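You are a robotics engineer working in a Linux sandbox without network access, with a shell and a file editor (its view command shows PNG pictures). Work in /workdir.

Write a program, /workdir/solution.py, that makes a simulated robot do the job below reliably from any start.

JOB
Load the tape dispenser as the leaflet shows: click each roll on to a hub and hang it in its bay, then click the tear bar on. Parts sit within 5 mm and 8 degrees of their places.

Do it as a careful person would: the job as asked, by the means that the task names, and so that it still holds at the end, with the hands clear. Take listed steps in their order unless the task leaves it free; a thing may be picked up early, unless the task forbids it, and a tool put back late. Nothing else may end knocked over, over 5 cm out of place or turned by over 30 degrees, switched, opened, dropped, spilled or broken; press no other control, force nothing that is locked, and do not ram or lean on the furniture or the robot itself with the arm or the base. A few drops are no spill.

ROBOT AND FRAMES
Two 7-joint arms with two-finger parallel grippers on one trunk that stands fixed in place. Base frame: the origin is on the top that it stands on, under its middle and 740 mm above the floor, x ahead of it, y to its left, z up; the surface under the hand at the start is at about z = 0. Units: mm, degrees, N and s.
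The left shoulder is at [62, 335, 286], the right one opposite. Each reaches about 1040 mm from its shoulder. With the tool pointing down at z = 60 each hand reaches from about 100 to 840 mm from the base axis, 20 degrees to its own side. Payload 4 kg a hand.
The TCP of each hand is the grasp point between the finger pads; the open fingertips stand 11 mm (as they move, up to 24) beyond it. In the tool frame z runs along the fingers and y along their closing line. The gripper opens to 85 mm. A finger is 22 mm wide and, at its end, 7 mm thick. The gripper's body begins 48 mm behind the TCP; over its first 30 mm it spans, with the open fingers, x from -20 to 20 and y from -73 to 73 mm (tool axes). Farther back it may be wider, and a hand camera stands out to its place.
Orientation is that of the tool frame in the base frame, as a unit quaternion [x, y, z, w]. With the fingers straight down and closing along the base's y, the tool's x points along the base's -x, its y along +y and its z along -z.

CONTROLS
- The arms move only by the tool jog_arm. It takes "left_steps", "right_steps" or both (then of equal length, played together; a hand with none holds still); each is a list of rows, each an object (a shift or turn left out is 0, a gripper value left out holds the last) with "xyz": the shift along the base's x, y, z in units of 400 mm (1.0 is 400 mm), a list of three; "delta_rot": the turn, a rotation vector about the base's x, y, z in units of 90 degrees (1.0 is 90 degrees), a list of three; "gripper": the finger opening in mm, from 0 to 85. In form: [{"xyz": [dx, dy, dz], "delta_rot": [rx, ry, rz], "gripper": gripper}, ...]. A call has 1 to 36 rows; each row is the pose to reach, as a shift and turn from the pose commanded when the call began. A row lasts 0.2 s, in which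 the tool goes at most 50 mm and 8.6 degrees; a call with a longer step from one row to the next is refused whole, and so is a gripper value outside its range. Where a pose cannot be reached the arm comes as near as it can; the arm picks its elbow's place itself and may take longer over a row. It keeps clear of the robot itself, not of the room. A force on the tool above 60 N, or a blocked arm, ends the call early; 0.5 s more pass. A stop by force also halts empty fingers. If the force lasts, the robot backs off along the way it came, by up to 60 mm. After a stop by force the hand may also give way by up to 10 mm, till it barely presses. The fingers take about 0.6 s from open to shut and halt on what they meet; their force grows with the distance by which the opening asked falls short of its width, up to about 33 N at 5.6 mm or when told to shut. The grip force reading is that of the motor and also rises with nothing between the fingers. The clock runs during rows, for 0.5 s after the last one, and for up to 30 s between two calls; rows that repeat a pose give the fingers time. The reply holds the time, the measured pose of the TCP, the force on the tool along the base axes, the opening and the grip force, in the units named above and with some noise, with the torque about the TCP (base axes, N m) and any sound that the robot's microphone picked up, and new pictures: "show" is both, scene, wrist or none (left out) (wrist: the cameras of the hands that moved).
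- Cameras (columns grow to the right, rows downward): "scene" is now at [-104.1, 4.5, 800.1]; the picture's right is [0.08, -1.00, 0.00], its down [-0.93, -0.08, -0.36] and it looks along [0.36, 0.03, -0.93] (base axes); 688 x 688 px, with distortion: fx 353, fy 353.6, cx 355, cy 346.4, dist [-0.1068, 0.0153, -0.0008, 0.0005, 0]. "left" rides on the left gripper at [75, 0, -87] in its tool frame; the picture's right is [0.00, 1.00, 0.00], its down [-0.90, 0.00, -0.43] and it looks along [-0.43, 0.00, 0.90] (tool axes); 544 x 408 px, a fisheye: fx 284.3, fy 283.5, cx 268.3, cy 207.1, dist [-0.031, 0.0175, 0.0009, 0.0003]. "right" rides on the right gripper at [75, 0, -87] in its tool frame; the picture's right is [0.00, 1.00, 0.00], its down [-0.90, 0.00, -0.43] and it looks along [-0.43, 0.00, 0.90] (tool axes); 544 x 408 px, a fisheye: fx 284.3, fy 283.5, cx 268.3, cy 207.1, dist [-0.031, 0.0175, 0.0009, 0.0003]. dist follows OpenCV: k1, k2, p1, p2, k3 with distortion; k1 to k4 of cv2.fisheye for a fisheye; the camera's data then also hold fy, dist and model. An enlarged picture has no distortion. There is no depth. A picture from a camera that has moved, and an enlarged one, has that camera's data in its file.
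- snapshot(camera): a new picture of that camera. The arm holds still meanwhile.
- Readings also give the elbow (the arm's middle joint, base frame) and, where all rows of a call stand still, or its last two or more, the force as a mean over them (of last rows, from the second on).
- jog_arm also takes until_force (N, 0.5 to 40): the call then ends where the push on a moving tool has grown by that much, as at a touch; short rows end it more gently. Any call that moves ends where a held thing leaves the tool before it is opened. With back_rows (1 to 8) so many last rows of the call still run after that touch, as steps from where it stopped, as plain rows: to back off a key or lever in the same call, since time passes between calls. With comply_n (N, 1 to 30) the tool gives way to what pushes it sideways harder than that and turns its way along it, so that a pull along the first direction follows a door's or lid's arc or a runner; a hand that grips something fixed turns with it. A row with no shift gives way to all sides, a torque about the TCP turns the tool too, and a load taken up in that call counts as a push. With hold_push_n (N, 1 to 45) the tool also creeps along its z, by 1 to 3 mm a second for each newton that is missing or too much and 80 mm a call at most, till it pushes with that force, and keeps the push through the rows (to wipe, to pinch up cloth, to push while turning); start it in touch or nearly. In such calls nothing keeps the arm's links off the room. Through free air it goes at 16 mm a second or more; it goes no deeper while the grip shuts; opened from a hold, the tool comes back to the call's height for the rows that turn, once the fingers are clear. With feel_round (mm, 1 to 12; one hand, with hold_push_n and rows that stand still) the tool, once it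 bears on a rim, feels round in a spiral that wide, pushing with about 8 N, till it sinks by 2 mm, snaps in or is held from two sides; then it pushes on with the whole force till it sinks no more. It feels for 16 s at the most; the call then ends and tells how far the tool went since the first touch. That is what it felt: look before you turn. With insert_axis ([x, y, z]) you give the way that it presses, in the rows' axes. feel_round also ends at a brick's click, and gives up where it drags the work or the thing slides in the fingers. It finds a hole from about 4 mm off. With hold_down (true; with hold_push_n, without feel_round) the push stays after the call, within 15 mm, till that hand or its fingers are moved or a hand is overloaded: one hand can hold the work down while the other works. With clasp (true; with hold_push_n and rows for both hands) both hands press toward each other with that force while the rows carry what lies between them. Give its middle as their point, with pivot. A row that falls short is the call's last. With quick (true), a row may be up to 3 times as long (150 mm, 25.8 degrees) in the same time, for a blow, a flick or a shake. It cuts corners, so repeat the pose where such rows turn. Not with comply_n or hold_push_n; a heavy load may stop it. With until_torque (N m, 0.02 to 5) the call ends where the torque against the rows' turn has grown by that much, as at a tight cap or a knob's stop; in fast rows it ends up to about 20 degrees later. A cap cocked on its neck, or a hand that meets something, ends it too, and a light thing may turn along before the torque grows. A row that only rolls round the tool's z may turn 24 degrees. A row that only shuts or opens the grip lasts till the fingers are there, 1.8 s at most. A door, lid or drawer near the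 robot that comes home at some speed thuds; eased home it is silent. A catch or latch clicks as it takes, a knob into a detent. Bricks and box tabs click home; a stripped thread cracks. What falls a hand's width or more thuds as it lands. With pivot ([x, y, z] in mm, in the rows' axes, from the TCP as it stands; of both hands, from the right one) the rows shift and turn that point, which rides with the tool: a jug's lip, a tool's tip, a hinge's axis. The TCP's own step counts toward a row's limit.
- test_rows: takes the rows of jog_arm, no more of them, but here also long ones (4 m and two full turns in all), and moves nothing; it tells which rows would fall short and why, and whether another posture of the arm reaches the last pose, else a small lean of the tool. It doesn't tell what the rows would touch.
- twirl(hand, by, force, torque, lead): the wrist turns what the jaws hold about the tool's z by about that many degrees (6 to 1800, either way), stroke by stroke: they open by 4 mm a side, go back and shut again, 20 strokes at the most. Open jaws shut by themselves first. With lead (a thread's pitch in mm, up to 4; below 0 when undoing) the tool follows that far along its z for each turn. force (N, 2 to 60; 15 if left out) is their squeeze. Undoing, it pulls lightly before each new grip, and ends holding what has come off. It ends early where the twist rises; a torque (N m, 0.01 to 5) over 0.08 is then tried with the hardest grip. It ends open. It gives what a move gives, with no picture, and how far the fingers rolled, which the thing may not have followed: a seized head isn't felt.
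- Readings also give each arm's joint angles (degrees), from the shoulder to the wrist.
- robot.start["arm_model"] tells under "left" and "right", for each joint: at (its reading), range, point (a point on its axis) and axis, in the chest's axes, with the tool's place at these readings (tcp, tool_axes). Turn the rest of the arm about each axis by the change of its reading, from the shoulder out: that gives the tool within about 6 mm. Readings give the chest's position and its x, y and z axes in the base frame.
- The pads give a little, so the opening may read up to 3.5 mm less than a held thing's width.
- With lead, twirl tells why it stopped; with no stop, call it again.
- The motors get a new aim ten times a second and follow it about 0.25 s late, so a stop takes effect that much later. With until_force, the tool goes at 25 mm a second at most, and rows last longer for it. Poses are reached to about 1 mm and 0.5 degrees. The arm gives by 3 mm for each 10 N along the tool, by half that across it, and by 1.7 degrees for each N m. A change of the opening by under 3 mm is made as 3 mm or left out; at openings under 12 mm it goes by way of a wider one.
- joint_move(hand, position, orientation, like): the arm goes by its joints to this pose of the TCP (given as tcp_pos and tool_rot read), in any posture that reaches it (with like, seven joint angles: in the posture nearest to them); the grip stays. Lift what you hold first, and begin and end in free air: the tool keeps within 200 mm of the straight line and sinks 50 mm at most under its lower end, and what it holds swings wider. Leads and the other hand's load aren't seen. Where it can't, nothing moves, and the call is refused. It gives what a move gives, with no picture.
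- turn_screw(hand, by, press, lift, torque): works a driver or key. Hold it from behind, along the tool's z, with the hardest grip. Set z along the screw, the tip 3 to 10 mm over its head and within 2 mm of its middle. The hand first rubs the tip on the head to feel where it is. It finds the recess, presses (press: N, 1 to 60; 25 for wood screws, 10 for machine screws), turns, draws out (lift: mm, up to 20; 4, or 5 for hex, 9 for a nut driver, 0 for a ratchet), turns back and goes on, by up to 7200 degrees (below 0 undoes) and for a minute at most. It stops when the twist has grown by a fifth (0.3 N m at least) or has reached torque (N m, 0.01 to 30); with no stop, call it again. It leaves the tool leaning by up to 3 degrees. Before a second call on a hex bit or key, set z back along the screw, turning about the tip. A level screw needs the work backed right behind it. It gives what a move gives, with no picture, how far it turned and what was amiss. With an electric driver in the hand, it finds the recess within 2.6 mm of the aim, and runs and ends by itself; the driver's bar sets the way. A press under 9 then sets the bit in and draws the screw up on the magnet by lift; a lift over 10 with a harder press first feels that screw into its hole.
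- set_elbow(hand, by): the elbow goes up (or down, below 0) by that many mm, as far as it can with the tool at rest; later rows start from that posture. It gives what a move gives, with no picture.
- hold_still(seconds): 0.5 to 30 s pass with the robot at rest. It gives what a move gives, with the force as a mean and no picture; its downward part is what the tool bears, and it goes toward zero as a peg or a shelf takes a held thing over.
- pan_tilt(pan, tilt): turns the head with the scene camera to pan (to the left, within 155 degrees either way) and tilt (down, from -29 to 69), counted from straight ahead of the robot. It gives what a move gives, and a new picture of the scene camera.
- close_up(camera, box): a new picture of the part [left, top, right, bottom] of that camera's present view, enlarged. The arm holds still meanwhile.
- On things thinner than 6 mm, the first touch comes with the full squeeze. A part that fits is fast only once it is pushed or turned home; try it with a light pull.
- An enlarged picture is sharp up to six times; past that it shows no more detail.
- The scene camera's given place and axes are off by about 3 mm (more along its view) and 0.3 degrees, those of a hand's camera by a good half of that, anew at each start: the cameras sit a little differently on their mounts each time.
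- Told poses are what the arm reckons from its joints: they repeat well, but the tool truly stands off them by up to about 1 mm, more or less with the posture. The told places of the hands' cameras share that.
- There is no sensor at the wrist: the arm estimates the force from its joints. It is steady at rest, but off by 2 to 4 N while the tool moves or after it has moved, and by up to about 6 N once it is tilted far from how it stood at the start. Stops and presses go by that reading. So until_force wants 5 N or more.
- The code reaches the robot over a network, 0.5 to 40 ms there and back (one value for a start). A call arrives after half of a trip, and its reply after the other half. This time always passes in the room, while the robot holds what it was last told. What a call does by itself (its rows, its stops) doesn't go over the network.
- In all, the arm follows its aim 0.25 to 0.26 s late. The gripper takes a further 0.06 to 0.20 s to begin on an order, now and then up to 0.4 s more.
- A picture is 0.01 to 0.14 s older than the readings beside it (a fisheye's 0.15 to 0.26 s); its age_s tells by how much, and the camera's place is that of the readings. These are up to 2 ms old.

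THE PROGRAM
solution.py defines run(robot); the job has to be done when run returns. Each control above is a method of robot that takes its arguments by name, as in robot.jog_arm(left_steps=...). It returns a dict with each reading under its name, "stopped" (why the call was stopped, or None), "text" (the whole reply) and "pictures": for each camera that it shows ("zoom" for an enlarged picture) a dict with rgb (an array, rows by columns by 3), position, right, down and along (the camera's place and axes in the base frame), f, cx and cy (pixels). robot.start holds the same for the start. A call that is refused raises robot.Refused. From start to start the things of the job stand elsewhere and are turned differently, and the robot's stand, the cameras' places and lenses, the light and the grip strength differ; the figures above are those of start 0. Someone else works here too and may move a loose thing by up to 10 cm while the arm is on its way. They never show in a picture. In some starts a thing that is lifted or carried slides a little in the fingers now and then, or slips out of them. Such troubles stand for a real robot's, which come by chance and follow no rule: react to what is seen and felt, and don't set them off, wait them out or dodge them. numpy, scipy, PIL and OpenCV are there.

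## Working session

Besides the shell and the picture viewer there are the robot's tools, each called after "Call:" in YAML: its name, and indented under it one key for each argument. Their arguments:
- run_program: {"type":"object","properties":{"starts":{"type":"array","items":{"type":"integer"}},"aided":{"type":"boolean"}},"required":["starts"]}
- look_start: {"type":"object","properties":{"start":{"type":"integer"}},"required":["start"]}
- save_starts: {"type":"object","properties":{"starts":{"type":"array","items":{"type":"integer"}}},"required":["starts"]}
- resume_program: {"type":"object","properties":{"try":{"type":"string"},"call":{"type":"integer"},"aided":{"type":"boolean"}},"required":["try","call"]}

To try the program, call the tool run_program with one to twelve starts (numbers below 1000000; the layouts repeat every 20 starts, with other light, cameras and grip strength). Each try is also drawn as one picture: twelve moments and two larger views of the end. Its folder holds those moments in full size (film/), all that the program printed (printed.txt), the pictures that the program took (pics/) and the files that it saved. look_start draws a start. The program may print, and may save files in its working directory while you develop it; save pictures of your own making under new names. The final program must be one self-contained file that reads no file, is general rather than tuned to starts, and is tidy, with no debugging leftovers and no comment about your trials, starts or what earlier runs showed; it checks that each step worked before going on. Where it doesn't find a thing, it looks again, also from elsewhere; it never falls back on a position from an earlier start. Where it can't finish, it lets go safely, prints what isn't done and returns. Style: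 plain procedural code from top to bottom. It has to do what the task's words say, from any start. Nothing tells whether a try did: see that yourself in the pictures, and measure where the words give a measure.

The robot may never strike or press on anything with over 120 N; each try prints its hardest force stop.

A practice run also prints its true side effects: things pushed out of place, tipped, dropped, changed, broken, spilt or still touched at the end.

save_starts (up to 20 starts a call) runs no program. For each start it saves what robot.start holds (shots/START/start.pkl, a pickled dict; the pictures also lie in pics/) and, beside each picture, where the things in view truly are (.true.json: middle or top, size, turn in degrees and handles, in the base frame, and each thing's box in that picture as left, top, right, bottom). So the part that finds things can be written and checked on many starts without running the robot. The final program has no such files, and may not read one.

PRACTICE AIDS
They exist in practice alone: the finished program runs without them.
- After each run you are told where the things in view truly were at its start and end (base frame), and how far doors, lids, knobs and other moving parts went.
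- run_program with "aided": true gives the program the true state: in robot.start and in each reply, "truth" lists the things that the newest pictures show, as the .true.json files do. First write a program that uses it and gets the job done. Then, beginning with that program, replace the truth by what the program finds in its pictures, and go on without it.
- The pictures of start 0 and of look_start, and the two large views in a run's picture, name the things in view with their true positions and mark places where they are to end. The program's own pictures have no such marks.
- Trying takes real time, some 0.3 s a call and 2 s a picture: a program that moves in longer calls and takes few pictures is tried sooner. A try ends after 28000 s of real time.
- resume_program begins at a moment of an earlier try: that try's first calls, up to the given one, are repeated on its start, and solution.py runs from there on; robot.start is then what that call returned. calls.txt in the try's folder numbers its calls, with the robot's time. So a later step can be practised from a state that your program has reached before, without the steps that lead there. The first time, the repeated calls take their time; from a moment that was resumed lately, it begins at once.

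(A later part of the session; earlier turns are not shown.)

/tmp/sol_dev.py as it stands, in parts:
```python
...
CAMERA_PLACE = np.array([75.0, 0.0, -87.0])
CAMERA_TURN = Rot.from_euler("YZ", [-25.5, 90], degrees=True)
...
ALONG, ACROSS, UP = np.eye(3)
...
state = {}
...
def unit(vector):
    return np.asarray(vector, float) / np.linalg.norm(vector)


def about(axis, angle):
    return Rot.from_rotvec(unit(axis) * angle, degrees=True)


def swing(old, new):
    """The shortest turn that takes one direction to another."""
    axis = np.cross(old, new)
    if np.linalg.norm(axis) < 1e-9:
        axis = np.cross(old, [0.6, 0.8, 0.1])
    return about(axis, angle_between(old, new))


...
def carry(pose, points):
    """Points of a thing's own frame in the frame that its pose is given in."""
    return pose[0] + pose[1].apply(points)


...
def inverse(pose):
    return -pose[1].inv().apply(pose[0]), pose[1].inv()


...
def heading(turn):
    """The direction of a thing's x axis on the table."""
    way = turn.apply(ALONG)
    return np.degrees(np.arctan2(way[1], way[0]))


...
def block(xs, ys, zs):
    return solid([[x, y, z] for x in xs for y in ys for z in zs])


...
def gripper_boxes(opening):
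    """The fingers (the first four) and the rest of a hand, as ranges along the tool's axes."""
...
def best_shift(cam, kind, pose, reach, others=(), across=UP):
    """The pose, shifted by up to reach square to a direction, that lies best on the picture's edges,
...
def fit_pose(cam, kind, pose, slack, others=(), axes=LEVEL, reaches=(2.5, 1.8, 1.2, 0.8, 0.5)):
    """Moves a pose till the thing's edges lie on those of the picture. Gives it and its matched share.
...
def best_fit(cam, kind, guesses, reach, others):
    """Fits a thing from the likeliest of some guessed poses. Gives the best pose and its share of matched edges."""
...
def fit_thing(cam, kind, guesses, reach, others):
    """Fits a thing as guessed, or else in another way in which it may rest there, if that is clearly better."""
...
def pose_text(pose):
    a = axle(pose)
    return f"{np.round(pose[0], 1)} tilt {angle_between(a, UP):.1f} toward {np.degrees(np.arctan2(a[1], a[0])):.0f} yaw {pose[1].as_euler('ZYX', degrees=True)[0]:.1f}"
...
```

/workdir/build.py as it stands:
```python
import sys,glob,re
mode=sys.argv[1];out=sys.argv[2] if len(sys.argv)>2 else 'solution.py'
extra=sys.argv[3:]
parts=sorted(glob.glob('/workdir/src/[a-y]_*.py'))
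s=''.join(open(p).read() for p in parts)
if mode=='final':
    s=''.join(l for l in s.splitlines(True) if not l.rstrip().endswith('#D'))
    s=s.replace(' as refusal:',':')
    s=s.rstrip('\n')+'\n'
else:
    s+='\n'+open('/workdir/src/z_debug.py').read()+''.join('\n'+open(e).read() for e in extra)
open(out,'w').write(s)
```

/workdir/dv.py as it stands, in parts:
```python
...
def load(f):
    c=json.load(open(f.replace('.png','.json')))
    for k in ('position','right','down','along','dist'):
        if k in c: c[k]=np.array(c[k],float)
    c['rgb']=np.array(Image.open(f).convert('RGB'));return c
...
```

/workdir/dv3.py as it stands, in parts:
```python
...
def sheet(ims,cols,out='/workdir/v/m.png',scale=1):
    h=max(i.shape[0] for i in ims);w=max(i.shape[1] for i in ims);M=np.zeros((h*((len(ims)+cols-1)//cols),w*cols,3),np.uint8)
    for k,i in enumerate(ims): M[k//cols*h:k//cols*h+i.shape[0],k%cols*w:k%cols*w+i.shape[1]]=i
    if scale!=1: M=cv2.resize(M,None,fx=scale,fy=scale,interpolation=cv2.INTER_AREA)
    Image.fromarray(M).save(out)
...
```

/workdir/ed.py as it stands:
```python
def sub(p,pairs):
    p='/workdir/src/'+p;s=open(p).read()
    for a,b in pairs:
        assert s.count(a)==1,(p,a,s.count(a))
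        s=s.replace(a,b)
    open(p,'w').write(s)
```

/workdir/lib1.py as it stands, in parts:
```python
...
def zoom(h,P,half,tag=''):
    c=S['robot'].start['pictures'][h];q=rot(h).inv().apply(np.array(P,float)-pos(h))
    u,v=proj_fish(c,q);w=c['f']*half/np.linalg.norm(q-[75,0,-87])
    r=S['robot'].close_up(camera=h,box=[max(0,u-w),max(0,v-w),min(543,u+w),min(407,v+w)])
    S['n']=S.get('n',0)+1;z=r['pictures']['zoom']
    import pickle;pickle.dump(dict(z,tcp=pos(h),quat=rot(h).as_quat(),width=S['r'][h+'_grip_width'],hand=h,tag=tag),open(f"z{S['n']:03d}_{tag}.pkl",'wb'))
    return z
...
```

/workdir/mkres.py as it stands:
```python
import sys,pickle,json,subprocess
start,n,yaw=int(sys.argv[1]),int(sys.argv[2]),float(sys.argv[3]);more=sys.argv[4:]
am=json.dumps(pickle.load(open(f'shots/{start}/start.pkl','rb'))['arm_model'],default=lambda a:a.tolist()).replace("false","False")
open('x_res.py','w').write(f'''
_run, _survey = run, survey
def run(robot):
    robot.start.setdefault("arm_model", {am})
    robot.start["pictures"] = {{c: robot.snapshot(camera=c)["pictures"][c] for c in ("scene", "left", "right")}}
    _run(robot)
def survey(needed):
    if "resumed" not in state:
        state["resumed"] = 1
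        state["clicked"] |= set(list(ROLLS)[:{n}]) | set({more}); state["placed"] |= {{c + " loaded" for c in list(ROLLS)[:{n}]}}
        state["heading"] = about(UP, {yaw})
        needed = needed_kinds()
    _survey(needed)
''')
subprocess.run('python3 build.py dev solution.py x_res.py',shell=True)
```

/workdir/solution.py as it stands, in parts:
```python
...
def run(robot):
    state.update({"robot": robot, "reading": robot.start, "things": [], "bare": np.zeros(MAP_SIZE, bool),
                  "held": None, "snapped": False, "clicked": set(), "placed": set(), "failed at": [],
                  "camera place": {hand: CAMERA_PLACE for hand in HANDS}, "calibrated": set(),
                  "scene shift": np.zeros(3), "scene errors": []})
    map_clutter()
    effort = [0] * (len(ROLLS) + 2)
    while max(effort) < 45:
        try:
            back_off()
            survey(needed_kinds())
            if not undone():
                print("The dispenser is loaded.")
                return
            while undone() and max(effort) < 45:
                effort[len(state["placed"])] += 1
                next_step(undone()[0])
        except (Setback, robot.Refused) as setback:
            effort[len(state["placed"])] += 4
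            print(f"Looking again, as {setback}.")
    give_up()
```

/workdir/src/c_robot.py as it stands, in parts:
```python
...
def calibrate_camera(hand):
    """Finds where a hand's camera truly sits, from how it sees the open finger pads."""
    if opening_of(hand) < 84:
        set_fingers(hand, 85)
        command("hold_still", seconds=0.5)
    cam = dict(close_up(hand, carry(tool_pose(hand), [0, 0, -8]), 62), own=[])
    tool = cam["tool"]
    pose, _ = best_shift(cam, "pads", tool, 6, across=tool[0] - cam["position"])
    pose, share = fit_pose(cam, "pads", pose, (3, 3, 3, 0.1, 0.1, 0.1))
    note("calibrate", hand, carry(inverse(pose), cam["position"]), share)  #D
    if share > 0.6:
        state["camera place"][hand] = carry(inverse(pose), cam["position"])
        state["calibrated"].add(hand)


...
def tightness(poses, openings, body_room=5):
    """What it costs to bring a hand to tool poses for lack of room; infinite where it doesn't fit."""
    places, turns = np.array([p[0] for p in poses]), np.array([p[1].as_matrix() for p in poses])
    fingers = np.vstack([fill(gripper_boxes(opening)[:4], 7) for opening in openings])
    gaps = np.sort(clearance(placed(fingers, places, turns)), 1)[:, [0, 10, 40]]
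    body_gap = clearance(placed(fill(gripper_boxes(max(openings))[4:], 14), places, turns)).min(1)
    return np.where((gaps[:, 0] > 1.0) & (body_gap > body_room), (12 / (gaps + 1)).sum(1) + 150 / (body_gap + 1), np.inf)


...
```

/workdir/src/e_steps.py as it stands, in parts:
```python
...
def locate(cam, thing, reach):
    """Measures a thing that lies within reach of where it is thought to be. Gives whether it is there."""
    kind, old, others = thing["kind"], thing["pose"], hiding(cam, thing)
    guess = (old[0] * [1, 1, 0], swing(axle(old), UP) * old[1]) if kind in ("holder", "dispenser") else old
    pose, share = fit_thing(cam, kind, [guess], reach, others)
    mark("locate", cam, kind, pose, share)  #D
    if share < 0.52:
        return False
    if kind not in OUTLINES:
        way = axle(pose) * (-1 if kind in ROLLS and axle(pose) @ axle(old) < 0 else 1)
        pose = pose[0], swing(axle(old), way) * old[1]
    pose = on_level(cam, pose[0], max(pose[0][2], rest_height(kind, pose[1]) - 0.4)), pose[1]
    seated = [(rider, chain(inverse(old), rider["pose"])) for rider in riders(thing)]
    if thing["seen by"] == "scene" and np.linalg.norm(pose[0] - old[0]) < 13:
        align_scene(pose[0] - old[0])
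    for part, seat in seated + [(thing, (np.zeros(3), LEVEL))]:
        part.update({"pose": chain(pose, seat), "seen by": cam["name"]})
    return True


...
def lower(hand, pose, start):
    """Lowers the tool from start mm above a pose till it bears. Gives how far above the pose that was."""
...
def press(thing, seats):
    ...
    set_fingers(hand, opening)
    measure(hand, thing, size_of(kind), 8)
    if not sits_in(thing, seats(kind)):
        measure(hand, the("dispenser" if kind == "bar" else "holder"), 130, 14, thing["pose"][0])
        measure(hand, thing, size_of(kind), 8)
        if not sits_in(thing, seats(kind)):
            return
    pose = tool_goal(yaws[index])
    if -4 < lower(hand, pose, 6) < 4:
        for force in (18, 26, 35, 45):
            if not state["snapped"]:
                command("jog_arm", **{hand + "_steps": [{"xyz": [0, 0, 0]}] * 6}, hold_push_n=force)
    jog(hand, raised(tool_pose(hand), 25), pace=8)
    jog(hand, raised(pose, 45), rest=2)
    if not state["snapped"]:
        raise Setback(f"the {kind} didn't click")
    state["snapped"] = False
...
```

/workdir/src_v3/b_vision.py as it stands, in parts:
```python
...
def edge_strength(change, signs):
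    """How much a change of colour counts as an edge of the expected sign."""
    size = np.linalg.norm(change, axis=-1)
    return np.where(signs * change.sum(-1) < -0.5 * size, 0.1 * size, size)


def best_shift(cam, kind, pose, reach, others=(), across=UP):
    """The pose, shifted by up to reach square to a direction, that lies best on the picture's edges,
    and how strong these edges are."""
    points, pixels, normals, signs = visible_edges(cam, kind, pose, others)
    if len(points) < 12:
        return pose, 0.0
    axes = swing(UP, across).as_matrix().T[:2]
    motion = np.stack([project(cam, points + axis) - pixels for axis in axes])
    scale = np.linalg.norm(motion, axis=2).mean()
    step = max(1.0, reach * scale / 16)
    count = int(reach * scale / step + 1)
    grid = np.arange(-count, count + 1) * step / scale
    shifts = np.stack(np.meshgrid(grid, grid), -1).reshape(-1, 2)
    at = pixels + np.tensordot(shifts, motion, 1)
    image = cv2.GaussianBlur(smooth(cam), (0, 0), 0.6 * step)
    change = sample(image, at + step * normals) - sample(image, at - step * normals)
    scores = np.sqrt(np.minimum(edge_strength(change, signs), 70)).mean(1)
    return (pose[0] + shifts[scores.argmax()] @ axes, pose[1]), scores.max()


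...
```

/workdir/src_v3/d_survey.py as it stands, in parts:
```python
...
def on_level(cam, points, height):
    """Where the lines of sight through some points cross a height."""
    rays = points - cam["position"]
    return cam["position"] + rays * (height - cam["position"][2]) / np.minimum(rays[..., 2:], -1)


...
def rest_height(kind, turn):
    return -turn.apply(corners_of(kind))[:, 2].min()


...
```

View /workdir/v/m.png

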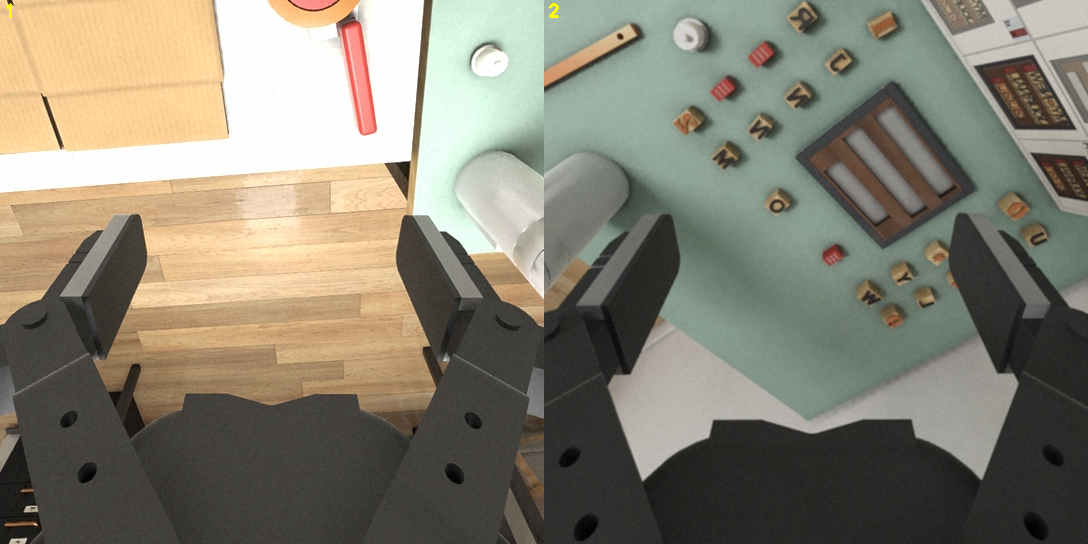

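```bash
cd /workdir; cat runs/032_start99/pics/009_zoom.json; echo; head -12 runs/032_start99/calls.txt | cut -c1-200; cat t17.py | head -40
```

```text
{"position": [453.1, -331.8, 455.3], "right": [0.7643, -0.6448, 0.0029], "down": [-0.5828, -0.689, 0.4307], "along": [-0.2757, -0.331, -0.9025], "f": 375.3, "cx": 271.8, "cy": 159.1, "age_s": 0.23}
1 2.9 s joint_move
2 5.7 s joint_move
3 8.5 s joint_move
4 11.1 s joint_move
5 12.2 s hold_still
6 12.2 s close_up
7 12.2 s close_up
8 12.3 s snapshot
9 15.8 s close_up
10 20.6 s close_up
11 24.1 s close_up
12 24.5 s close_up
exec(open('t16.py').read().split("if __name__=='__main__'")[0])
n=0
for f in sorted(glob.glob('runs/027_start75/pics/*zoom.json')):
    if int(f.split('/')[-1][:3])<545: continue
    j=json.load(open(f));c={k:(np.array(v) if isinstance(v,list) else v) for k,v in j.items()}
    if c['position'][2]>400 or c['position'][0]>300: continue
    c['rgb']=np.array(Image.open(f[:-4]+'png').convert('RGB'));c['name']='left'
    axes=Rot.from_matrix(np.array([c['right'],c['down'],c['along']]).T)
    bar=scene(118.1,27.2,108)
    pose,share=fit_thing(c,'bar',[bar['pose']],14,hiding(c,bar))
    bar['pose']=pose;w,g,cs=grasps_on(scene(118.1,27.2,108));bar=scene(118.1,27.2,108);map_obstacles([bar])
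    print(f[-13:],c['position'].round(),pose_text(pose),round(share,2),np.isfinite(tightness([chain(pose,x) for x in g],(w,w+14))).nonzero()[0])
    n+=1
    if n>7:break
```

```bash
cd /workdir; cat > t18.py <<'EOF'
import sys; sys.argv=sys.argv[:1]
exec(open('dv3.py').read().split("if __name__=='__main__'")[0])
import time
def cams():
    for d in sorted(glob.glob('runs/0[123]*_start*')):
        n=int(d[5:8])
        if n<16 or 28<=n<=31 or 19<=n<=24: continue
        fs=sorted(glob.glob(d+'/pics/*zoom.json'))[:2]
        for f in fs:
            j=json.load(open(f));c={k:(np.array(v) if isinstance(v,list) else v) for k,v in j.items()}
            c['rgb']=np.array(Image.open(f[:-4]+'png').convert('RGB'));c['name']='left';c['own']=[]
            axes=Rot.from_matrix(np.array([c['right'],c['down'],c['along']]).T)*CAMERA_TURN.inv()
            c['tool']=(c['position']-axes.apply(CAMERA_PLACE),axes)
            yield f,c
def old(cam):
    tool=cam['tool']
    pose,_=best_shift(cam,"pads",tool,6,across=tool[0]-cam["position"])
    pose,share=fit_pose(cam,"pads",pose,(3,3,3,.1,.1,.1))
    return carry(inverse(pose),cam['position']),share
def new(cam):
    tool=cam['tool'];sight=unit(tool[0]-cam['position']);fits=[]
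    for depth in (0,-3,3,-6,6,-9,9):
        pose,_=best_shift(cam,"pads",(tool[0]+depth*sight,tool[1]),7,across=sight)
        pose,_=fit_pose(cam,"pads",pose,(3,3,3,.1,.1,.1))
        fits.append(fit_pose(cam,"pads",pose,(3,3,3,.1,.1,.1),reaches=(0.8,0.5)))
    pose,share=max(fits,key=lambda f:f[1])
    return carry(inverse(pose),cam['position']),share,[round(f[1],2) for f in fits]
if __name__=='__main__':
  lo=1;k=0
  for f,c in cams():
    a,s=old(c);t=time.time();b,s2,l=new(c);k+=1;lo=min(lo,s2)
    if s<0.92 or np.linalg.norm(a-b)>0.3 or s2<0.92: print(f[5:],a,round(s,2),'->',b,round(s2,2),l,round(time.time()-t,1))
  print(k,lo)
EOF
python3 t18.py
```

```text
016_start32/pics/005_zoom.json [ 71.55   0.65 -87.08] 0.65 -> [ 71.53   0.64 -82.95] 0.98 [0.64, 0.98, 0.58, 0.98, 0.29, 0.98, 0.23] 0.2
017_start35/pics/009_zoom.json [ 75.58  -1.13 -87.94] 0.91 -> [ 75.58  -1.13 -87.91] 0.91 [0.91, 0.91, 0.91, 0.54, 0.65, 0.36, 0.6] 0.2
018_start18/pics/008_zoom.json [ 75.62   0.21 -89.55] 0.91 -> [ 75.62   0.2  -89.57] 0.93 [0.92, 0.92, 0.93, 0.52, 0.93, 0.32, 0.65] 0.4
018_start2/pics/008_zoom.json [ 75.56  -0.08 -89.58] 0.91 -> [ 75.56  -0.09 -89.6 ] 0.91 [0.91, 0.91, 0.91, 0.32, 0.91, 0.33, 0.64] 0.2
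025_start58/pics/008_zoom.json [ 75.02   0.57 -89.95] 0.88 -> [ 75.03   0.57 -89.97] 0.89 [0.89, 0.79, 0.88, 0.51, 0.87, 0.33, 0.64] 0.4
026_start61/pics/006_zoom.json [ 75.71  -2.02 -88.52] 0.88 -> [ 75.71  -2.02 -88.53] 0.88 [0.88, 0.88, 0.88, 0.53, 0.88, 0.32, 0.6] 0.4
027_start72/pics/008_zoom.json [ 76.42   0.95 -87.01] 0.9 -> [ 76.43   0.94 -87.04] 0.91 [0.9, 0.9, 0.91, 0.51, 0.7, 0.35, 0.62] 0.2
027_start73/pics/006_zoom.json [ 73.82  -0.53 -84.65] 0.91 -> [ 73.82  -0.53 -84.61] 0.91 [0.91, 0.91, 0.67, 0.91, 0.6, 0.55, 0.59] 0.2
032_start92/pics/007_zoom.json [ 76.76   1.67 -88.6 ] 0.9 -> [ 76.77   1.66 -88.62] 0.9 [0.9, 0.9, 0.9, 0.43, 0.9, 0.32, 0.61] 0.2
032_start99/pics/009_zoom.json [ 71.58   0.55 -89.62] 0.64 -> [ 71.57   0.57 -83.44] 0.97 [0.64, 0.97, 0.62, 0.97, 0.54, 0.97, 0.26] 0.3
033_start99/pics/091_zoom.json [ 75.  -0. -87.] 0.0 -> [ 75.  -0. -87.] 0.0 [0.0, 0.0, 0.0, 0.0, 0.0, 0.0, 0.0] 0.0
138 0.0
```

```bash
cd /workdir; cp -r src src_v4; python3 - <<'EOF'
from ed import sub
sub('c_robot.py',[('''    tool = cam["tool"]
    pose, _ = best_shift(cam, "pads", tool, 6, across=tool[0] - cam["position"])
    pose, share = fit_pose(cam, "pads", pose, (3, 3, 3, 0.1, 0.1, 0.1))
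''','''    place, turn = cam["tool"]
    sight, slack, fits = unit(place - cam["position"]), (3, 3, 3, 0.1, 0.1, 0.1), []
    for depth in (0, -3, 3, -6, 6, -9, 9):
        pose, _ = best_shift(cam, "pads", (place + depth * sight, turn), 7, across=sight)
        pose, _ = fit_pose(cam, "pads", pose, slack)
        fits.append(fit_pose(cam, "pads", pose, slack, reaches=(0.8, 0.5)))
    pose, share = max(fits, key=lambda fit: fit[1])
'''),('if share > 0.6:\n        state["camera place"]','if share > 0.75:\n        state["camera place"]'),
('''    return np.where((gaps[:, 0] > 1.0) & (body_gap > body_room), (12 / (gaps + 1)).sum(1) + 150 / (body_gap + 1), np.inf)
''','''    cost = (12 / (gaps + 1)).sum(1) + 150 / (body_gap + 1)
    return np.where((gaps[:, 0] > 1.0) & (body_gap > body_room), cost, np.inf)
''')])
sub('e_steps.py',[('if -4 < lower(hand, pose, 6) < 4:','if -7 < lower(hand, pose, 6) < 4:')])
EOF
cat runs/032_start91/printed.txt; sed -n 560,640p runs/032_start91/calls.txt | cut -c1-120 | tr '\n' ';'; ls runs/032_start91/pics | tail -n 400 | grep png | tr '\n' ' '
```

```text
Looking again, as the yellow is not where it was.
Looking again, as the yellow loaded slipped out of the fingers.
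Looking again, as the green slipped out of the fingers.
Looking again, as the bar slipped out of the fingers.
Looking again, as the fingers missed the bar.
Looking again, as the fingers missed the bar.
Looking again, as the fingers missed the bar.
Looking again, as there is no room to take the bar.
Looking again, as the fingers missed the bar.
Looking again, as the bar is not where it was.
Looking again, as the fingers missed the bar.
Looking again, as the fingers missed the bar.
Not done: bar
560 840.1 s close_up;561 842.0 s jog_arm;562 842.1 s close_up;563 843.3 s jog_arm;564 850.5 s jog_arm;565 851.4 s jog_arm;566 853.5 s jog_arm;567 853.5 s close_up;568 859.1 s joint_move;569 862.0 s joint_move;570 865.1 s joint_move;571 865.1 s test_rows;572 866.0 s jog_arm;573 866.0 s close_up;574 867.5 s jog_arm;575 867.5 s close_up;576 869.5 s jog_arm;577 870.6 s jog_arm;578 871.7 s jog_arm;579 873.0 s jog_arm;580 874.3 s jog_arm;581 874.3 s close_up;582 876.2 s joint_move;583 879.6 s joint_move;584 883.0 s joint_move;585 884.0 s hold_still;586 884.0 s snapshot;587 887.3 s close_up;588 892.8 s close_up;589 896.4 s close_up;590 896.9 s close_up;591 897.1 s close_up;592 897.4 s close_up;593 897.8 s close_up;594 898.1 s close_up;595 898.4 s snapshot;596 901.5 s joint_move;597 901.5 s test_rows;598 902.6 s jog_arm;599 902.6 s close_up;600 904.1 s jog_arm;601 904.1 s close_up;602 906.0 s jog_arm;603 907.2 s jog_arm;604 908.3 s jog_arm;605 909.6 s jog_arm;606 911.7 s jog_arm;607 914.6 s joint_move;608 915.6 s hold_still;609 915.6 s snapshot;610 919.0 s close_up;611 924.4 s close_up;612 928.0 s close_up;613 928.6 s close_up;614 929.3 s close_up;615 929.6 s close_up;616 929.9 s close_up;617 930.2 s close_up;618 930.6 s close_up;619 930.8 s snapshot;620 934.1 s joint_move;621 934.1 s test_rows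;622 934.8 s jog_arm;623 934.8 s close_up;624 936.2 s jog_arm;625 936.3 s close_up;626 938.2 s jog_arm;627 939.4 s jog_arm;628 940.5 s jog_arm;629 941.8 s jog_arm;630 943.9 s jog_arm;631 946.9 s joint_move;632 947.9 s hold_still;633 947.9 s snapshot;634 951.3 s close_up;635 956.9 s close_up;636 960.4 s close_up;637 961.0 s close_up;638 961.5 s close_up;639 961.7 s close_up;640 962.0 s close_up;269_zoom.png 270_zoom.png 271_zoom.png 272_zoom.png 273_zoom.png 274_zoom.png 275_zoom.png 276_zoom.png 277_zoom.png 278_left.png 279_zoom.png 284_zoom.png 286_zoom.png 292_zoom.png 297_zoom.png 299_zoom.png 304_zoom.png 310_zoom.png 313_zoom.png 319_zoom.png 323_zoom.png 325_zoom.png 330_zoom.png 336_zoom.png 340_zoom.png 346_zoom.png 352_scene.png 353_zoom.png 354_zoom.png 355_zoom.png 356_zoom.png 357_zoom.png 358_zoom.png 359_zoom.png 360_zoom.png 361_zoom.png 362_zoom.png 363_left.png 364_zoom.png 368_zoom.png 370_zoom.png 377_zoom.png 381_zoom.png 383_zoom.png 388_zoom.png 395_zoom.png 402_zoom.png 407_zoom.png 409_zoom.png 415_zoom.png 422_zoom.png 424_zoom.png 431_zoom.png 437_zoom.png 440_zoom.png 446_zoom.png 450_zoom.png 452_zoom.png 457_zoom.png 461_zoom.png 463_zoom.png 470_zoom.png 474_zoom.png 476_zoom.png 481_zoom.png 485_zoom.png 492_zoom.png 496_zoom.png 499_zoom.png 505_zoom.png 511_zoom.png 513_zoom.png 519_zoom.png 526_zoom.png 528_zoom.png 534_zoom.png 538_zoom.png 540_zoom.png 545_zoom.png 552_zoom.png 554_zoom.png 560_zoom.png 566_zoom.png 568_zoom.png 574_zoom.png 579_zoom.png 588_zoom.png 594_zoom.png 596_zoom.png 602_zoom.png 608_zoom.png 610_zoom.png 616_zoom.png 622_zoom.png 624_zoom.png 630_zoom.png 635_scene.png 636_zoom.png 637_zoom.png 638_zoom.png 639_zoom.png 640_zoom.png 641_zoom.png 642_zoom.png 643_zoom.png 644_left.png 648_zoom.png 650_zoom.png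 658_scene.png 659_zoom.png 660_zoom.png 661_zoom.png 662_zoom.png 663_zoom.png 664_zoom.png 665_zoom.png 666_zoom.png 667_zoom.png 668_left.png 672_zoom.png 674_zoom.png 682_scene.png 683_zoom.png 684_zoom.png 685_zoom.png 686_zoom.png 687_zoom.png 688_zoom.png 689_zoom.png 690_zoom.png 691_zoom.png 692_left.png 696_zoom.png 698_zoom.png 707_scene.png 708_zoom.png 709_zoom.png 710_zoom.png 711_zoom.png 712_zoom.png 713_zoom.png 714_zoom.png 715_zoom.png 716_zoom.png 717_left.png 721_zoom.png 725_zoom.png 729_zoom.png 733_zoom.png 736_scene.png 737_zoom.png 738_zoom.png 739_zoom.png 740_zoom.png 741_zoom.png 742_zoom.png 743_zoom.png 744_zoom.png 745_zoom.png 746_left.png 750_zoom.png 752_zoom.png 761_scene.png 762_zoom.png 763_zoom.png 764_zoom.png 765_zoom.png 766_zoom.png 767_zoom.png 768_zoom.png 769_zoom.png 770_zoom.png 771_left.png 775_zoom.png 778_scene.png 779_zoom.png 780_zoom.png 781_zoom.png 782_zoom.png 783_zoom.png 784_zoom.png 785_zoom.png 786_zoom.png 787_zoom.png 788_left.png 792_zoom.png 794_zoom.png 803_scene.png 804_zoom.png 805_zoom.png 806_zoom.png 807_zoom.png 808_zoom.png 809_zoom.png 810_zoom.png 811_zoom.png 812_zoom.png 813_left.png 817_zoom.png 819_zoom.png 
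```

```bash
cd /workdir; cat > t19.py <<'EOF'
import sys; sys.argv=sys.argv[:1]
exec(open('dv3.py').read().split("if __name__=='__main__'")[0])
def pic(run,n):
    f=glob.glob(f'runs/{run}/pics/{n:03d}_*.json')[0]
    j=json.load(open(f));c={k:(np.array(v) if isinstance(v,list) else v) for k,v in j.items()}
    c['rgb']=np.array(Image.open(f[:-4]+'png').convert('RGB'));c['name']='left';c['own']=[]
    return c
if __name__=='__main__':
    ims=[]
    for n in (630,638,648,650,672,674):
        c=pic('032_start91',n);print(n,c['position'],c['along']);ims.append(cv2.resize(c['rgb'],(544,544)))
    sheet(ims,3,scale=0.9)
EOF
python3 t19.py
```

```text
630 [365.2  38.  193.3] [-0.19 -0.02 -0.98]
638 [-96.9  27.2 811.6] [ 0.49  0.21 -0.85]
648 [232.7  26.9 182.2] [ 0.42  0.08 -0.9 ]
650 [234.7  28.5 150.1] [ 0.41  0.07 -0.91]
672 [273.7  35.1 181.3] [ 0.43  0.08 -0.9 ]
674 [265.4  33.9 150.1] [ 0.42  0.08 -0.91]
```

View /workdir/v/m.png

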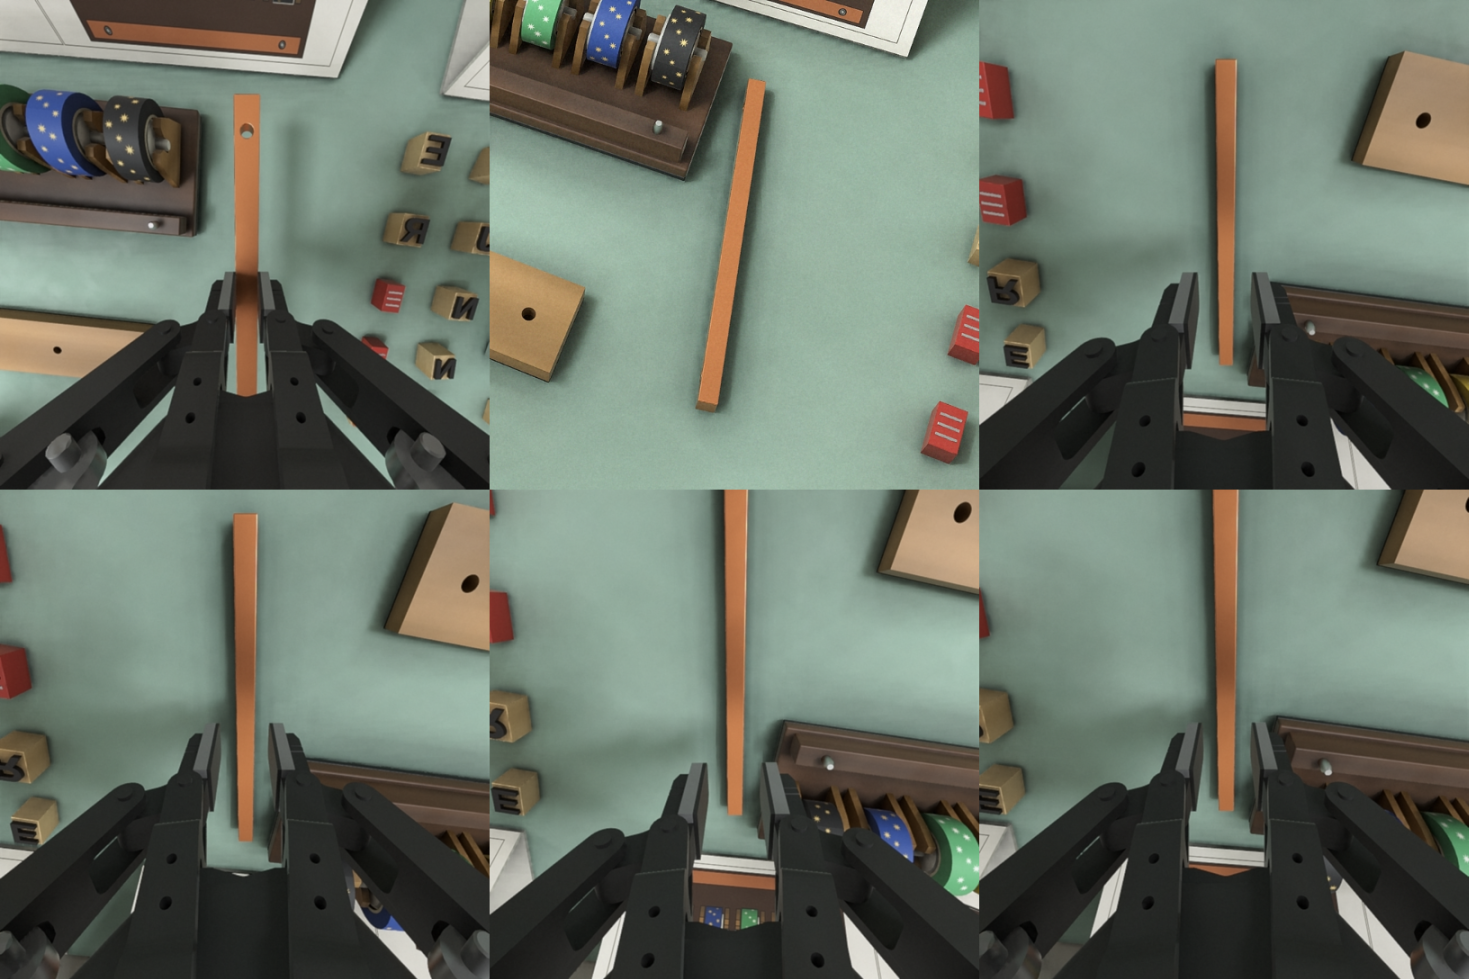

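```bash
cd /workdir; cat > t20.py <<'EOF'
exec(open('t19.py').read().split("if __name__=='__main__':\n    ims")[0])
state.update(things=[],held=None,placed=set())
true=(np.array([313,44,7.]),about(UP,10)*about(ALONG,90))
flat=(np.array([313,44,5.4]),about(UP,10))
for n in (638,648,650,672,674,696,698,721,725,729,733,750,752):
    c=pic('032_start91',n);c['name']='scene' if c['position'][2]>500 else 'left'
    if c['name']=='left':
        axes=Rot.from_matrix(np.array([c['right'],c['down'],c['along']]).T)*CAMERA_TURN.inv()
        tool=(c['position']-axes.apply(CAMERA_PLACE),axes);c['own']=[([block(*r) for r in gripper_boxes(27)[:13]],tool)]
    out=[]
    for g in (flat,true):
        p,s=best_fit(c,'bar',[g],14,[]);out.append(f'{pose_text(p)} {s:.2f}')
    p,s=fit_thing(c,'bar',[flat],14,[])
    print(n,*out,'=>',f'{pose_text(p)} {s:.2f}',sep=' | ')
EOF
python3 t20.py
```

```text
638 | [313.7  41.5   5.7] tilt 0.7 toward -170 yaw 10.3 0.36 | [311.2  42.9   7.8] tilt 90.0 toward -80 yaw 10.4 0.82 | => | [311.1  42.9   8.1] tilt 90.0 toward -80 yaw 10.4 0.82
648 | [313.8  43.5   6.5] tilt 0.9 toward -170 yaw 10.3 0.49 | [314.9  42.3   9.2] tilt 90.0 toward -80 yaw 10.3 1.00 | => | [314.8  42.3   9.2] tilt 90.0 toward -80 yaw 10.3 1.00
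650 | [313.6  43.2   6.7] tilt 0.8 toward -170 yaw 10.3 0.49 | [314.8  42.1   8.8] tilt 90.0 toward -80 yaw 10.3 0.97 | => | [314.8  42.1   8.8] tilt 90.0 toward -80 yaw 10.3 0.97
672 | [316.7  44.2   5.3] tilt 0.2 toward 11 yaw 10.3 0.49 | [322.6  43.9   9.3] tilt 90.0 toward -80 yaw 10.3 1.00 | => | [303.3  40.4   9.3] tilt 90.0 toward -80 yaw 10.3 1.00
674 | [315.6  43.9   6.3] tilt 0.1 toward -170 yaw 10.3 0.56 | [300.7  39.8   8.5] tilt 90.0 toward -80 yaw 10.3 0.00 | => | [315.6  43.9   6.3] tilt 0.1 toward -170 yaw 10.3 0.56
696 | [313.9  43.7   6.9] tilt 0.5 toward -170 yaw 10.3 0.50 | [314.9  42.5   9.6] tilt 90.0 toward -80 yaw 10.3 1.00 | => | [314.9  42.5   9.6] tilt 90.0 toward -80 yaw 10.3 1.00
698 | [313.7  43.5   6.6] tilt 0.9 toward -170 yaw 10.3 0.50 | [315.   42.4   8.5] tilt 90.0 toward -80 yaw 10.3 0.97 | => | [315.   42.4   8.5] tilt 90.0 toward -80 yaw 10.3 0.97
721 | [316.1  44.7   5.5] tilt 0.0 toward -171 yaw 10.4 0.53 | [324.4  44.9   9.2] tilt 90.0 toward -80 yaw 10.4 1.00 | => | [322.1  44.4   9.1] tilt 90.0 toward -80 yaw 10.4 1.00
725 | [315.4  41.3   5.4] tilt 0.0 toward 102 yaw 10.2 0.54 | [311.4  42.6  11.4] tilt 90.0 toward -80 yaw 10.3 1.00 | => | [311.4  42.6  11.4] tilt 90.0 toward -80 yaw 10.3 1.00
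729 | [315.5  44.3   5.5] tilt 0.1 toward -170 yaw 10.4 0.53 | [325.3  44.8   9.3] tilt 90.0 toward -80 yaw 10.4 1.00 | => | [304.4  41.    9.6] tilt 90.0 toward -80 yaw 10.3 0.90
733 | [315.9  41.3   5.3] tilt 0.0 toward 49 yaw 10.2 0.53 | [311.5  42.5  11.6] tilt 90.0 toward -80 yaw 10.3 1.00 | => | [311.5  42.5  11.6] tilt 90.0 toward -80 yaw 10.3 1.00
750 | [313.7  44.2   6.5] tilt 0.9 toward -170 yaw 10.3 0.49 | [314.8  43.    9.3] tilt 90.0 toward -80 yaw 10.3 0.99 | => | [314.8  43.    9.3] tilt 90.0 toward -80 yaw 10.3 0.99
752 | [319.   45.1   4.7] tilt 0.1 toward 10 yaw 10.3 0.43 | [314.8  43.1   8.9] tilt 90.0 toward -80 yaw 10.3 1.00 | => | [314.8  43.1   8.9] tilt 90.0 toward -80 yaw 10.3 1.00
```

```bash
cd /workdir; python3 mkres.py 11 5 -88; sed -i 's/while max(effort) < 45/while max(effort) < 9/; s/and max(effort) < 45/and max(effort) < 9/' solution.py; grep -n "max(effort)" solution.py
```

```text
1524:    while max(effort) < 9:
1532:            while undone() and max(effort) < 9:
```

Call:
resume_program:
  try: "032_start91"
  call: 585

```text
start 91: the program ran to its end; ended at 937 s after 49 calls; force stops 0; side effects: none; picture: runs/034_start91/film.png
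truly, at the start (base frame, mm): tape dispenser middle [385.0, 197.0, 27.0], turned -88.0 degrees; tape hub middle [220.0, 483.0, 19.0], turned 11.0 degrees; tape hub middle [168.0, 422.0, 18.0], turned -6.0 degrees; tape hub middle [110.0, 152.0, 19.0], turned 137.0 degrees; tape hub middle [125.0, 27.0, 19.0], turned -90.0 degrees; tape hub middle [211.0, 48.0, 19.0], turned -150.0 degrees; pink starry tape roll middle [285.0, 151.0, 10.0], turned -169.0 degrees; yellow starry tape roll middle [315.0, 460.0, 10.0], turned -121.0 degrees; green starry tape roll middle [78.0, 440.0, 10.0], turned -156.0 degrees; blue starry tape roll middle [245.0, -39.0, 10.0], turned -134.0 degrees; black starry tape roll middle [402.0, 471.0, 10.0], turned 107.0 degrees; copper tear bar middle [319.0, 32.0, 6.0], turned 7.0 degrees; letter r block middle [367.0, -102.0, 12.0], turned -90.0 degrees; letter e block middle [429.0, -102.0, 12.0], turned -92.0 degrees; red line lock middle [305.0, -102.0, 10.0], turned -90.0 degrees; tape leaflet middle [565.0, 193.0, 133.0], turned -87.0 degrees
truly, at the end (base frame, mm): tape dispenser middle [385.0, 197.0, 27.0], turned -88.0 degrees; tape hub middle [399.0, 240.0, 45.0], turned 2.0 degrees; tape hub middle [397.0, 282.0, 45.0], turned 2.0 degrees; tape hub middle [401.0, 155.0, 45.0], turned -178.0 degrees; tape hub middle [402.0, 113.0, 45.0], turned 2.0 degrees; tape hub middle [399.0, 197.0, 45.0], turned 2.0 degrees; pink starry tape roll middle [397.0, 280.0, 45.0], turned 2.0 degrees; yellow starry tape roll middle [399.0, 239.0, 45.0], turned 2.0 degrees; green starry tape roll middle [399.0, 196.0, 45.0], turned -178.0 degrees; blue starry tape roll middle [401.0, 154.0, 45.0], turned 2.0 degrees; black starry tape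 roll middle [402.0, 112.0, 45.0], turned 2.0 degrees; copper tear bar middle [313.0, 42.0, 7.0], turned 10.0 degrees; type leaflet middle [574.0, -320.0, 133.0], turned -90.0 degrees; iron type frame middle [325.0, -320.0, 9.0], turned -90.0 degrees; red tape gun middle [259.0, 801.0, 29.0], turned 10.0 degrees; figure one block middle [429.0, -165.0, 12.0], turned -100.0 degrees
Looking again, as the fingers missed the bar.
Looking again, as the bar is not where it was.
Not done: bar
```

```bash
cd /workdir; cp final_v3.py solution.py; cut -c1-220 runs/034_start91/log.txt | head -80
```

```text
    885.1 hold_ l [262.0, 615.5, 367.8] [174.8, -0.0, -0.1] F [1.0, -0.5, 0.8] g 60.3   
    885.1 hold_ r [404.4, -389.6, 368.2] [-129.9, 0.0, -0.1] F [0.5, -0.1, -0.5] g 0.0   
    886.2 jog_a l [262.0, 615.5, 367.8] [174.8, -0.0, -0.1] F [1.0, -0.5, 0.9] g 85.3   
    887.2 hold_ l [262.0, 615.5, 367.8] [174.8, -0.0, -0.1] F [1.0, -0.4, 0.8] g 85.3   
    887.2 hold_ r [404.4, -389.6, 368.1] [-129.9, 0.0, -0.1] F [0.4, -0.2, -0.5] g 0.0   
calibrate left [ 75.42   0.55 -90.96] 1.0
    888.7 jog_a r [404.3, -389.6, 368.1] [-129.9, 0.0, -0.1] F [0.5, -0.2, -0.3] g 85.3   
    889.7 hold_ l [262.1, 615.5, 367.8] [174.8, -0.0, -0.1] F [1.0, -0.4, 0.8] g 85.3   
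    889.7 hold_ r [404.4, -389.6, 368.1] [-129.9, 0.0, -0.1] F [0.5, 0.0, -0.4] g 85.3   
calibrate right [ 75.7    0.59 -87.49] 0.99
SEE 4 confirm dispenser [381.8 197.2   3.4] tilt 0.2 toward -162 yaw -88.1 share 0.7
SEE 5 confirm holder [212.4 270.8   2.9] tilt 0.2 toward -94 yaw 90.5 share 1.0
SEE 6 confirm bar [311.2  43.    8. ] tilt 90.0 toward -80 yaw 10.4 share 0.79
SEE 7 confirm pink loaded [393.8 281.1  47.5] tilt 90.1 toward -88 yaw 35.6 share 0.86
SEE 8 confirm yellow loaded [395.8 239.4  47.4] tilt 90.3 toward -88 yaw 59.7 share 0.81
SEE 9 confirm green loaded [396.7 197.2  47.2] tilt 90.3 toward -88 yaw 59.8 share 0.83
SEE 10 confirm blue loaded [398.7 154.7  47.2] tilt 90.2 toward -88 yaw 47.2 share 0.87
SEE 11 confirm black loaded [400.6 112.9  46.6] tilt 90.2 toward -88 yaw 53.9 share 0.82
SURVEY [0. 0. 0.] 
   dispenser [383.7 197.9   0.2] tilt 0.2 toward -162 yaw -88.1 
   holder [213.3 271.6   0.5] tilt 0.2 toward -94 yaw 90.5 
   bar [311.5  43.    7.5] tilt 90.0 toward -80 yaw 10.4 
   pink loaded [395.4 281.3  45.1] tilt 90.0 toward -88 yaw 17.5 
   yellow loaded [396.8 239.3  45.1] tilt 90.0 toward -88 yaw 17.5 
   green loaded [398.2 197.4  45.1] tilt 90.0 toward -88 yaw 17.5 
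   blue loaded [399.6 155.4  45. ] tilt 90.0 toward -88 yaw 17.5 
   black loaded [401.  113.4  45. ] tilt 90.0 toward -88 yaw 17.5
STEP bar held None
ranked 36 [(89.0, 'right', 10), (89.0, 'right', 10), (89.2, 'left', 10)] [ 27.  44. -47. 102.  39.  52.  99.]
    903.5 joint r [304.1, 41.8, 94.2] [10.4, 0.3, 0.0] F [0.5, -0.4, -0.6] g 85.3 j [27, 44, -47, 103, 39, 52, 99] like [27, 44, -47, 102, 39, 52, 99]   
    905.0 jog_a r [304.3, 41.6, 94.2] [10.4, 0.3, 0.0] F [0.5, -0.3, -0.8] g 24.8   
SEE 13 locate bar [313.8  42.7   9.7] tilt 90.0 toward -80 yaw 10.3 share 0.99
    906.4 jog_a r [307.5, 41.0, 63.1] [10.4, 0.3, 0.0] F [0.3, -0.9, 0.0] g 24.8   
SEE 14 locate bar [313.8  42.6   9. ] tilt 90.0 toward -80 yaw 10.3 share 0.97
    908.4 jog_a r [307.1, 42.2, 35.7] [10.0, 0.8, -0.0] F [0.9, -0.3, 0.6] g 24.8 {'until_force': 8}  
    909.5 jog_a r [307.4, 41.0, 36.6] [10.6, 0.3, 0.0] F [1.1, -0.2, 0.1] g 24.8   
    910.8 jog_a r [307.3, 41.4, 37.8] [10.6, 0.2, 0.1] F [0.6, -0.8, 3.9] g 0.0   
    911.9 jog_a r [307.3, 41.0, 36.1] [10.6, 0.2, 0.1] F [1.1, -0.7, 0.3] g 24.8   
SETBACK 911.9 the fingers missed the bar
    914.0 jog_a r [307.0, 40.8, 115.2] [10.6, 0.2, 0.1] F [0.7, -0.5, -1.5] g 24.8   
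    916.9 joint r [404.2, -389.7, 367.8] [-129.9, -0.1, -0.2] F [0.9, 0.1, -0.1] g 24.8 j [-12, 5, -2, 90, 0, 85, 60] like [-10, 5, 0, 90, 0, 85, 60]   
    917.9 hold_ l [262.0, 615.5, 367.8] [174.8, -0.0, -0.1] F [1.0, -0.4, 0.8] g 85.3   
    917.9 hold_ r [404.7, -389.7, 367.8] [-129.9, -0.1, -0.0] F [1.2, -0.4, -0.1] g 24.8   
SEE 16 confirm dispenser [384.4 197.1   3. ] tilt 0.2 toward -141 yaw -88.0 share 0.73
SEE 17 confirm holder [214.9 270.7   2.3] tilt 0.2 toward -95 yaw 90.4 share 1.0
SEE 18 confirm bar [303.5  39.7   8.1] tilt 90.0 toward -80 yaw 10.2 share 0.48
SEE 19 confirm bar [401.9  57.3   5.4] tilt 90.0 toward -80 yaw 10.3 share 0.58
SEE 20 confirm pink loaded [396.  280.8  47.7] tilt 90.0 toward -88 yaw 21.1 share 0.87
SEE 21 confirm yellow loaded [398.1 239.1  47.5] tilt 90.3 toward -88 yaw 65.8 share 0.82
SEE 22 confirm green loaded [399.1 197.   47. ] tilt 90.3 toward -88 yaw 67.2 share 0.83
SEE 23 confirm blue loaded [400.9 154.4  47.4] tilt 90.1 toward -88 yaw 41.8 share 0.86
SEE 24 confirm black loaded [403.  112.5  46.5] tilt 90.3 toward -88 yaw 66.5 share 0.82
SURVEY [ 2.3  -0.29  0.  ] 
   dispenser [386.  197.6   0.3] tilt 0.2 toward -141 yaw -88.0 
   holder [215.7 271.3   0.4] tilt 0.2 toward -95 yaw 90.4 
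   bar [400.2  57.2   8.2] tilt 90.0 toward -80 yaw 10.3 
   pink loaded [397.6 281.   45.3] tilt 90.1 toward -88 yaw 38.7 
   yellow loaded [399.1 239.   45.2] tilt 90.1 toward -88 yaw 38.7 
   green loaded [400.5 197.   45.1] tilt 90.1 toward -88 yaw 38.7 
   blue loaded [402.  155.1  45.1] tilt 90.1 toward -88 yaw 38.7 
   black loaded [403.4 113.1  45. ] tilt 90.1 toward -88 yaw 38.7
STEP bar held None
ranked 0 [] 
ranked 138 [(3.8, 'right', 18), (3.9, 'right', 18), (4.0, 'right', 19)] [ 35.  41. -23.  87.  18.  56.  27.]
    932.2 joint r [399.6, 57.6, 119.6] [-90.3, -0.1, 0.1] F [-0.7, -0.3, 0.2] g 24.8 j [35, 41, -23, 87, 18, 56, 26] like [35, 41, -23, 87, 18, 56, 27]   
    933.2 hold_ l [262.1, 615.4, 367.8] [174.8, -0.0, -0.1] F [1.0, -0.3, 0.9] g 85.3   
    933.2 hold_ r [399.8, 57.3, 119.7] [-89.8, -0.1, 0.1] F [-0.1, 0.4, 0.0] g 24.8   
SEE 26 locate bar [397.3  57.4   9.6] tilt 90.0 toward -80 yaw 10.1 share 0.36
SETBACK 933.2 the bar is not where it was
    936.5 joint r [404.4, -389.8, 368.7] [-130.2, 0.2, 0.1] F [1.1, 0.3, 0.4] g 24.8 j [-11, 5, 0, 90, 0, 85, 60] like [-10, 5, 0, 90, 0, 85, 60]   
```

```bash
cd /workdir; python3 - <<'EOF'
from ed import sub
sub('b_vision.py',[('''    axes = swing(UP, across).as_matrix().T[:2]
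''','''    axes = (swing(UP, across) * about(UP, heading(pose[1]))).as_matrix().T[:2]
'''),('''    scores = np.sqrt(np.minimum(edge_strength(change, signs), 70)).mean(1)
''','''    scores = np.sqrt(np.minimum(edge_strength(change, signs), 70)).mean(1) - 0.004 * np.linalg.norm(shifts, axis=1)
''')])
sub('d_survey.py',[]) if 0 else None
sub('e_steps.py',[('''    pose = on_level(cam, pose[0], max(pose[0][2], rest_height(kind, pose[1]) - 0.4)), pose[1]
''','''    lowest = rest_height(kind, pose[1])
    # The narrow bar's height is hard to see, so one that is near the table is taken to lie on it.
    highest = lowest + 0.4 if kind == "bar" and pose[0][2] < lowest + 6 else np.inf
    pose = on_level(cam, pose[0], np.clip(pose[0][2], lowest - 0.4, highest)), pose[1]
''')])
EOF
python3 t20.py | awk -F'|' '{print $1,$5}'; grep -l "locate bar.*tilt 90" runs/*/log.txt; grep -h "locate bar" runs/0[12]*/log.txt | awk '{gsub(/[\[\]]/," ");if ($7<15) print $7}' | sort -n | uniq -c | tr '\n' ';'
```

```text
638   [311.1  42.9   8.1] tilt 90.0 toward -80 yaw 10.4 0.82
648   [314.8  42.3   9.2] tilt 90.0 toward -80 yaw 10.3 1.00
650   [314.8  42.1   8.8] tilt 90.0 toward -80 yaw 10.3 0.97
672   [315.9  42.7   9.3] tilt 90.0 toward -80 yaw 10.3 1.00
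674   [315.6  43.9   6.2] tilt 0.1 toward -170 yaw 10.3 0.56
696   [314.9  42.5   9.6] tilt 90.0 toward -80 yaw 10.3 1.00
698   [315.   42.4   8.5] tilt 90.0 toward -80 yaw 10.3 0.97
721   [317.   43.5   9.2] tilt 90.0 toward -80 yaw 10.4 1.00
725   [311.3  42.5  11.4] tilt 90.0 toward -80 yaw 10.3 1.00
729   [315.6  43.    9.4] tilt 90.0 toward -80 yaw 10.4 1.00
733   [311.6  42.5  11.6] tilt 90.0 toward -80 yaw 10.3 1.00
750   [314.8  43.    9.3] tilt 90.0 toward -80 yaw 10.3 1.00
752   [314.8  43.1   8.9] tilt 90.0 toward -80 yaw 10.3 0.99
runs/018_start0/log.txt
runs/018_start4/log.txt
runs/018_start5/log.txt
runs/020_start4/log.txt
runs/021_start4/log.txt
runs/034_start91/log.txt
      2 -0.3;      3 -0.1;      1 0.;      1 0.1;      1 0.2;      1 0.5;      1 0.7;      1 0.9;      2 1.;      1 1.1;      3 1.2;      3 1.3;      1 1.4;      6 1.5;      1 1.6;      1 3.2;      1 3.5;      1 3.8;      2 4.3;      1 4.4;      3 4.5;      1 4.6;      1 4.7;      4 4.8;      1 4.9;      6 5.;      9 5.1;      8 5.2;      9 5.3;      7 5.4;     10 5.5;      6 5.6;      1 5.7;      4 5.8;      1 5.9;      1 6.;      2 6.1;      1 6.3;      1 6.4;      2 6.5;      1 6.6;      2 6.7;      1 6.9;      3 7.2;      1 7.4;      1 7.8;      1 8.2;      1 9.2;      1 11.1;      1 12.8;
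```

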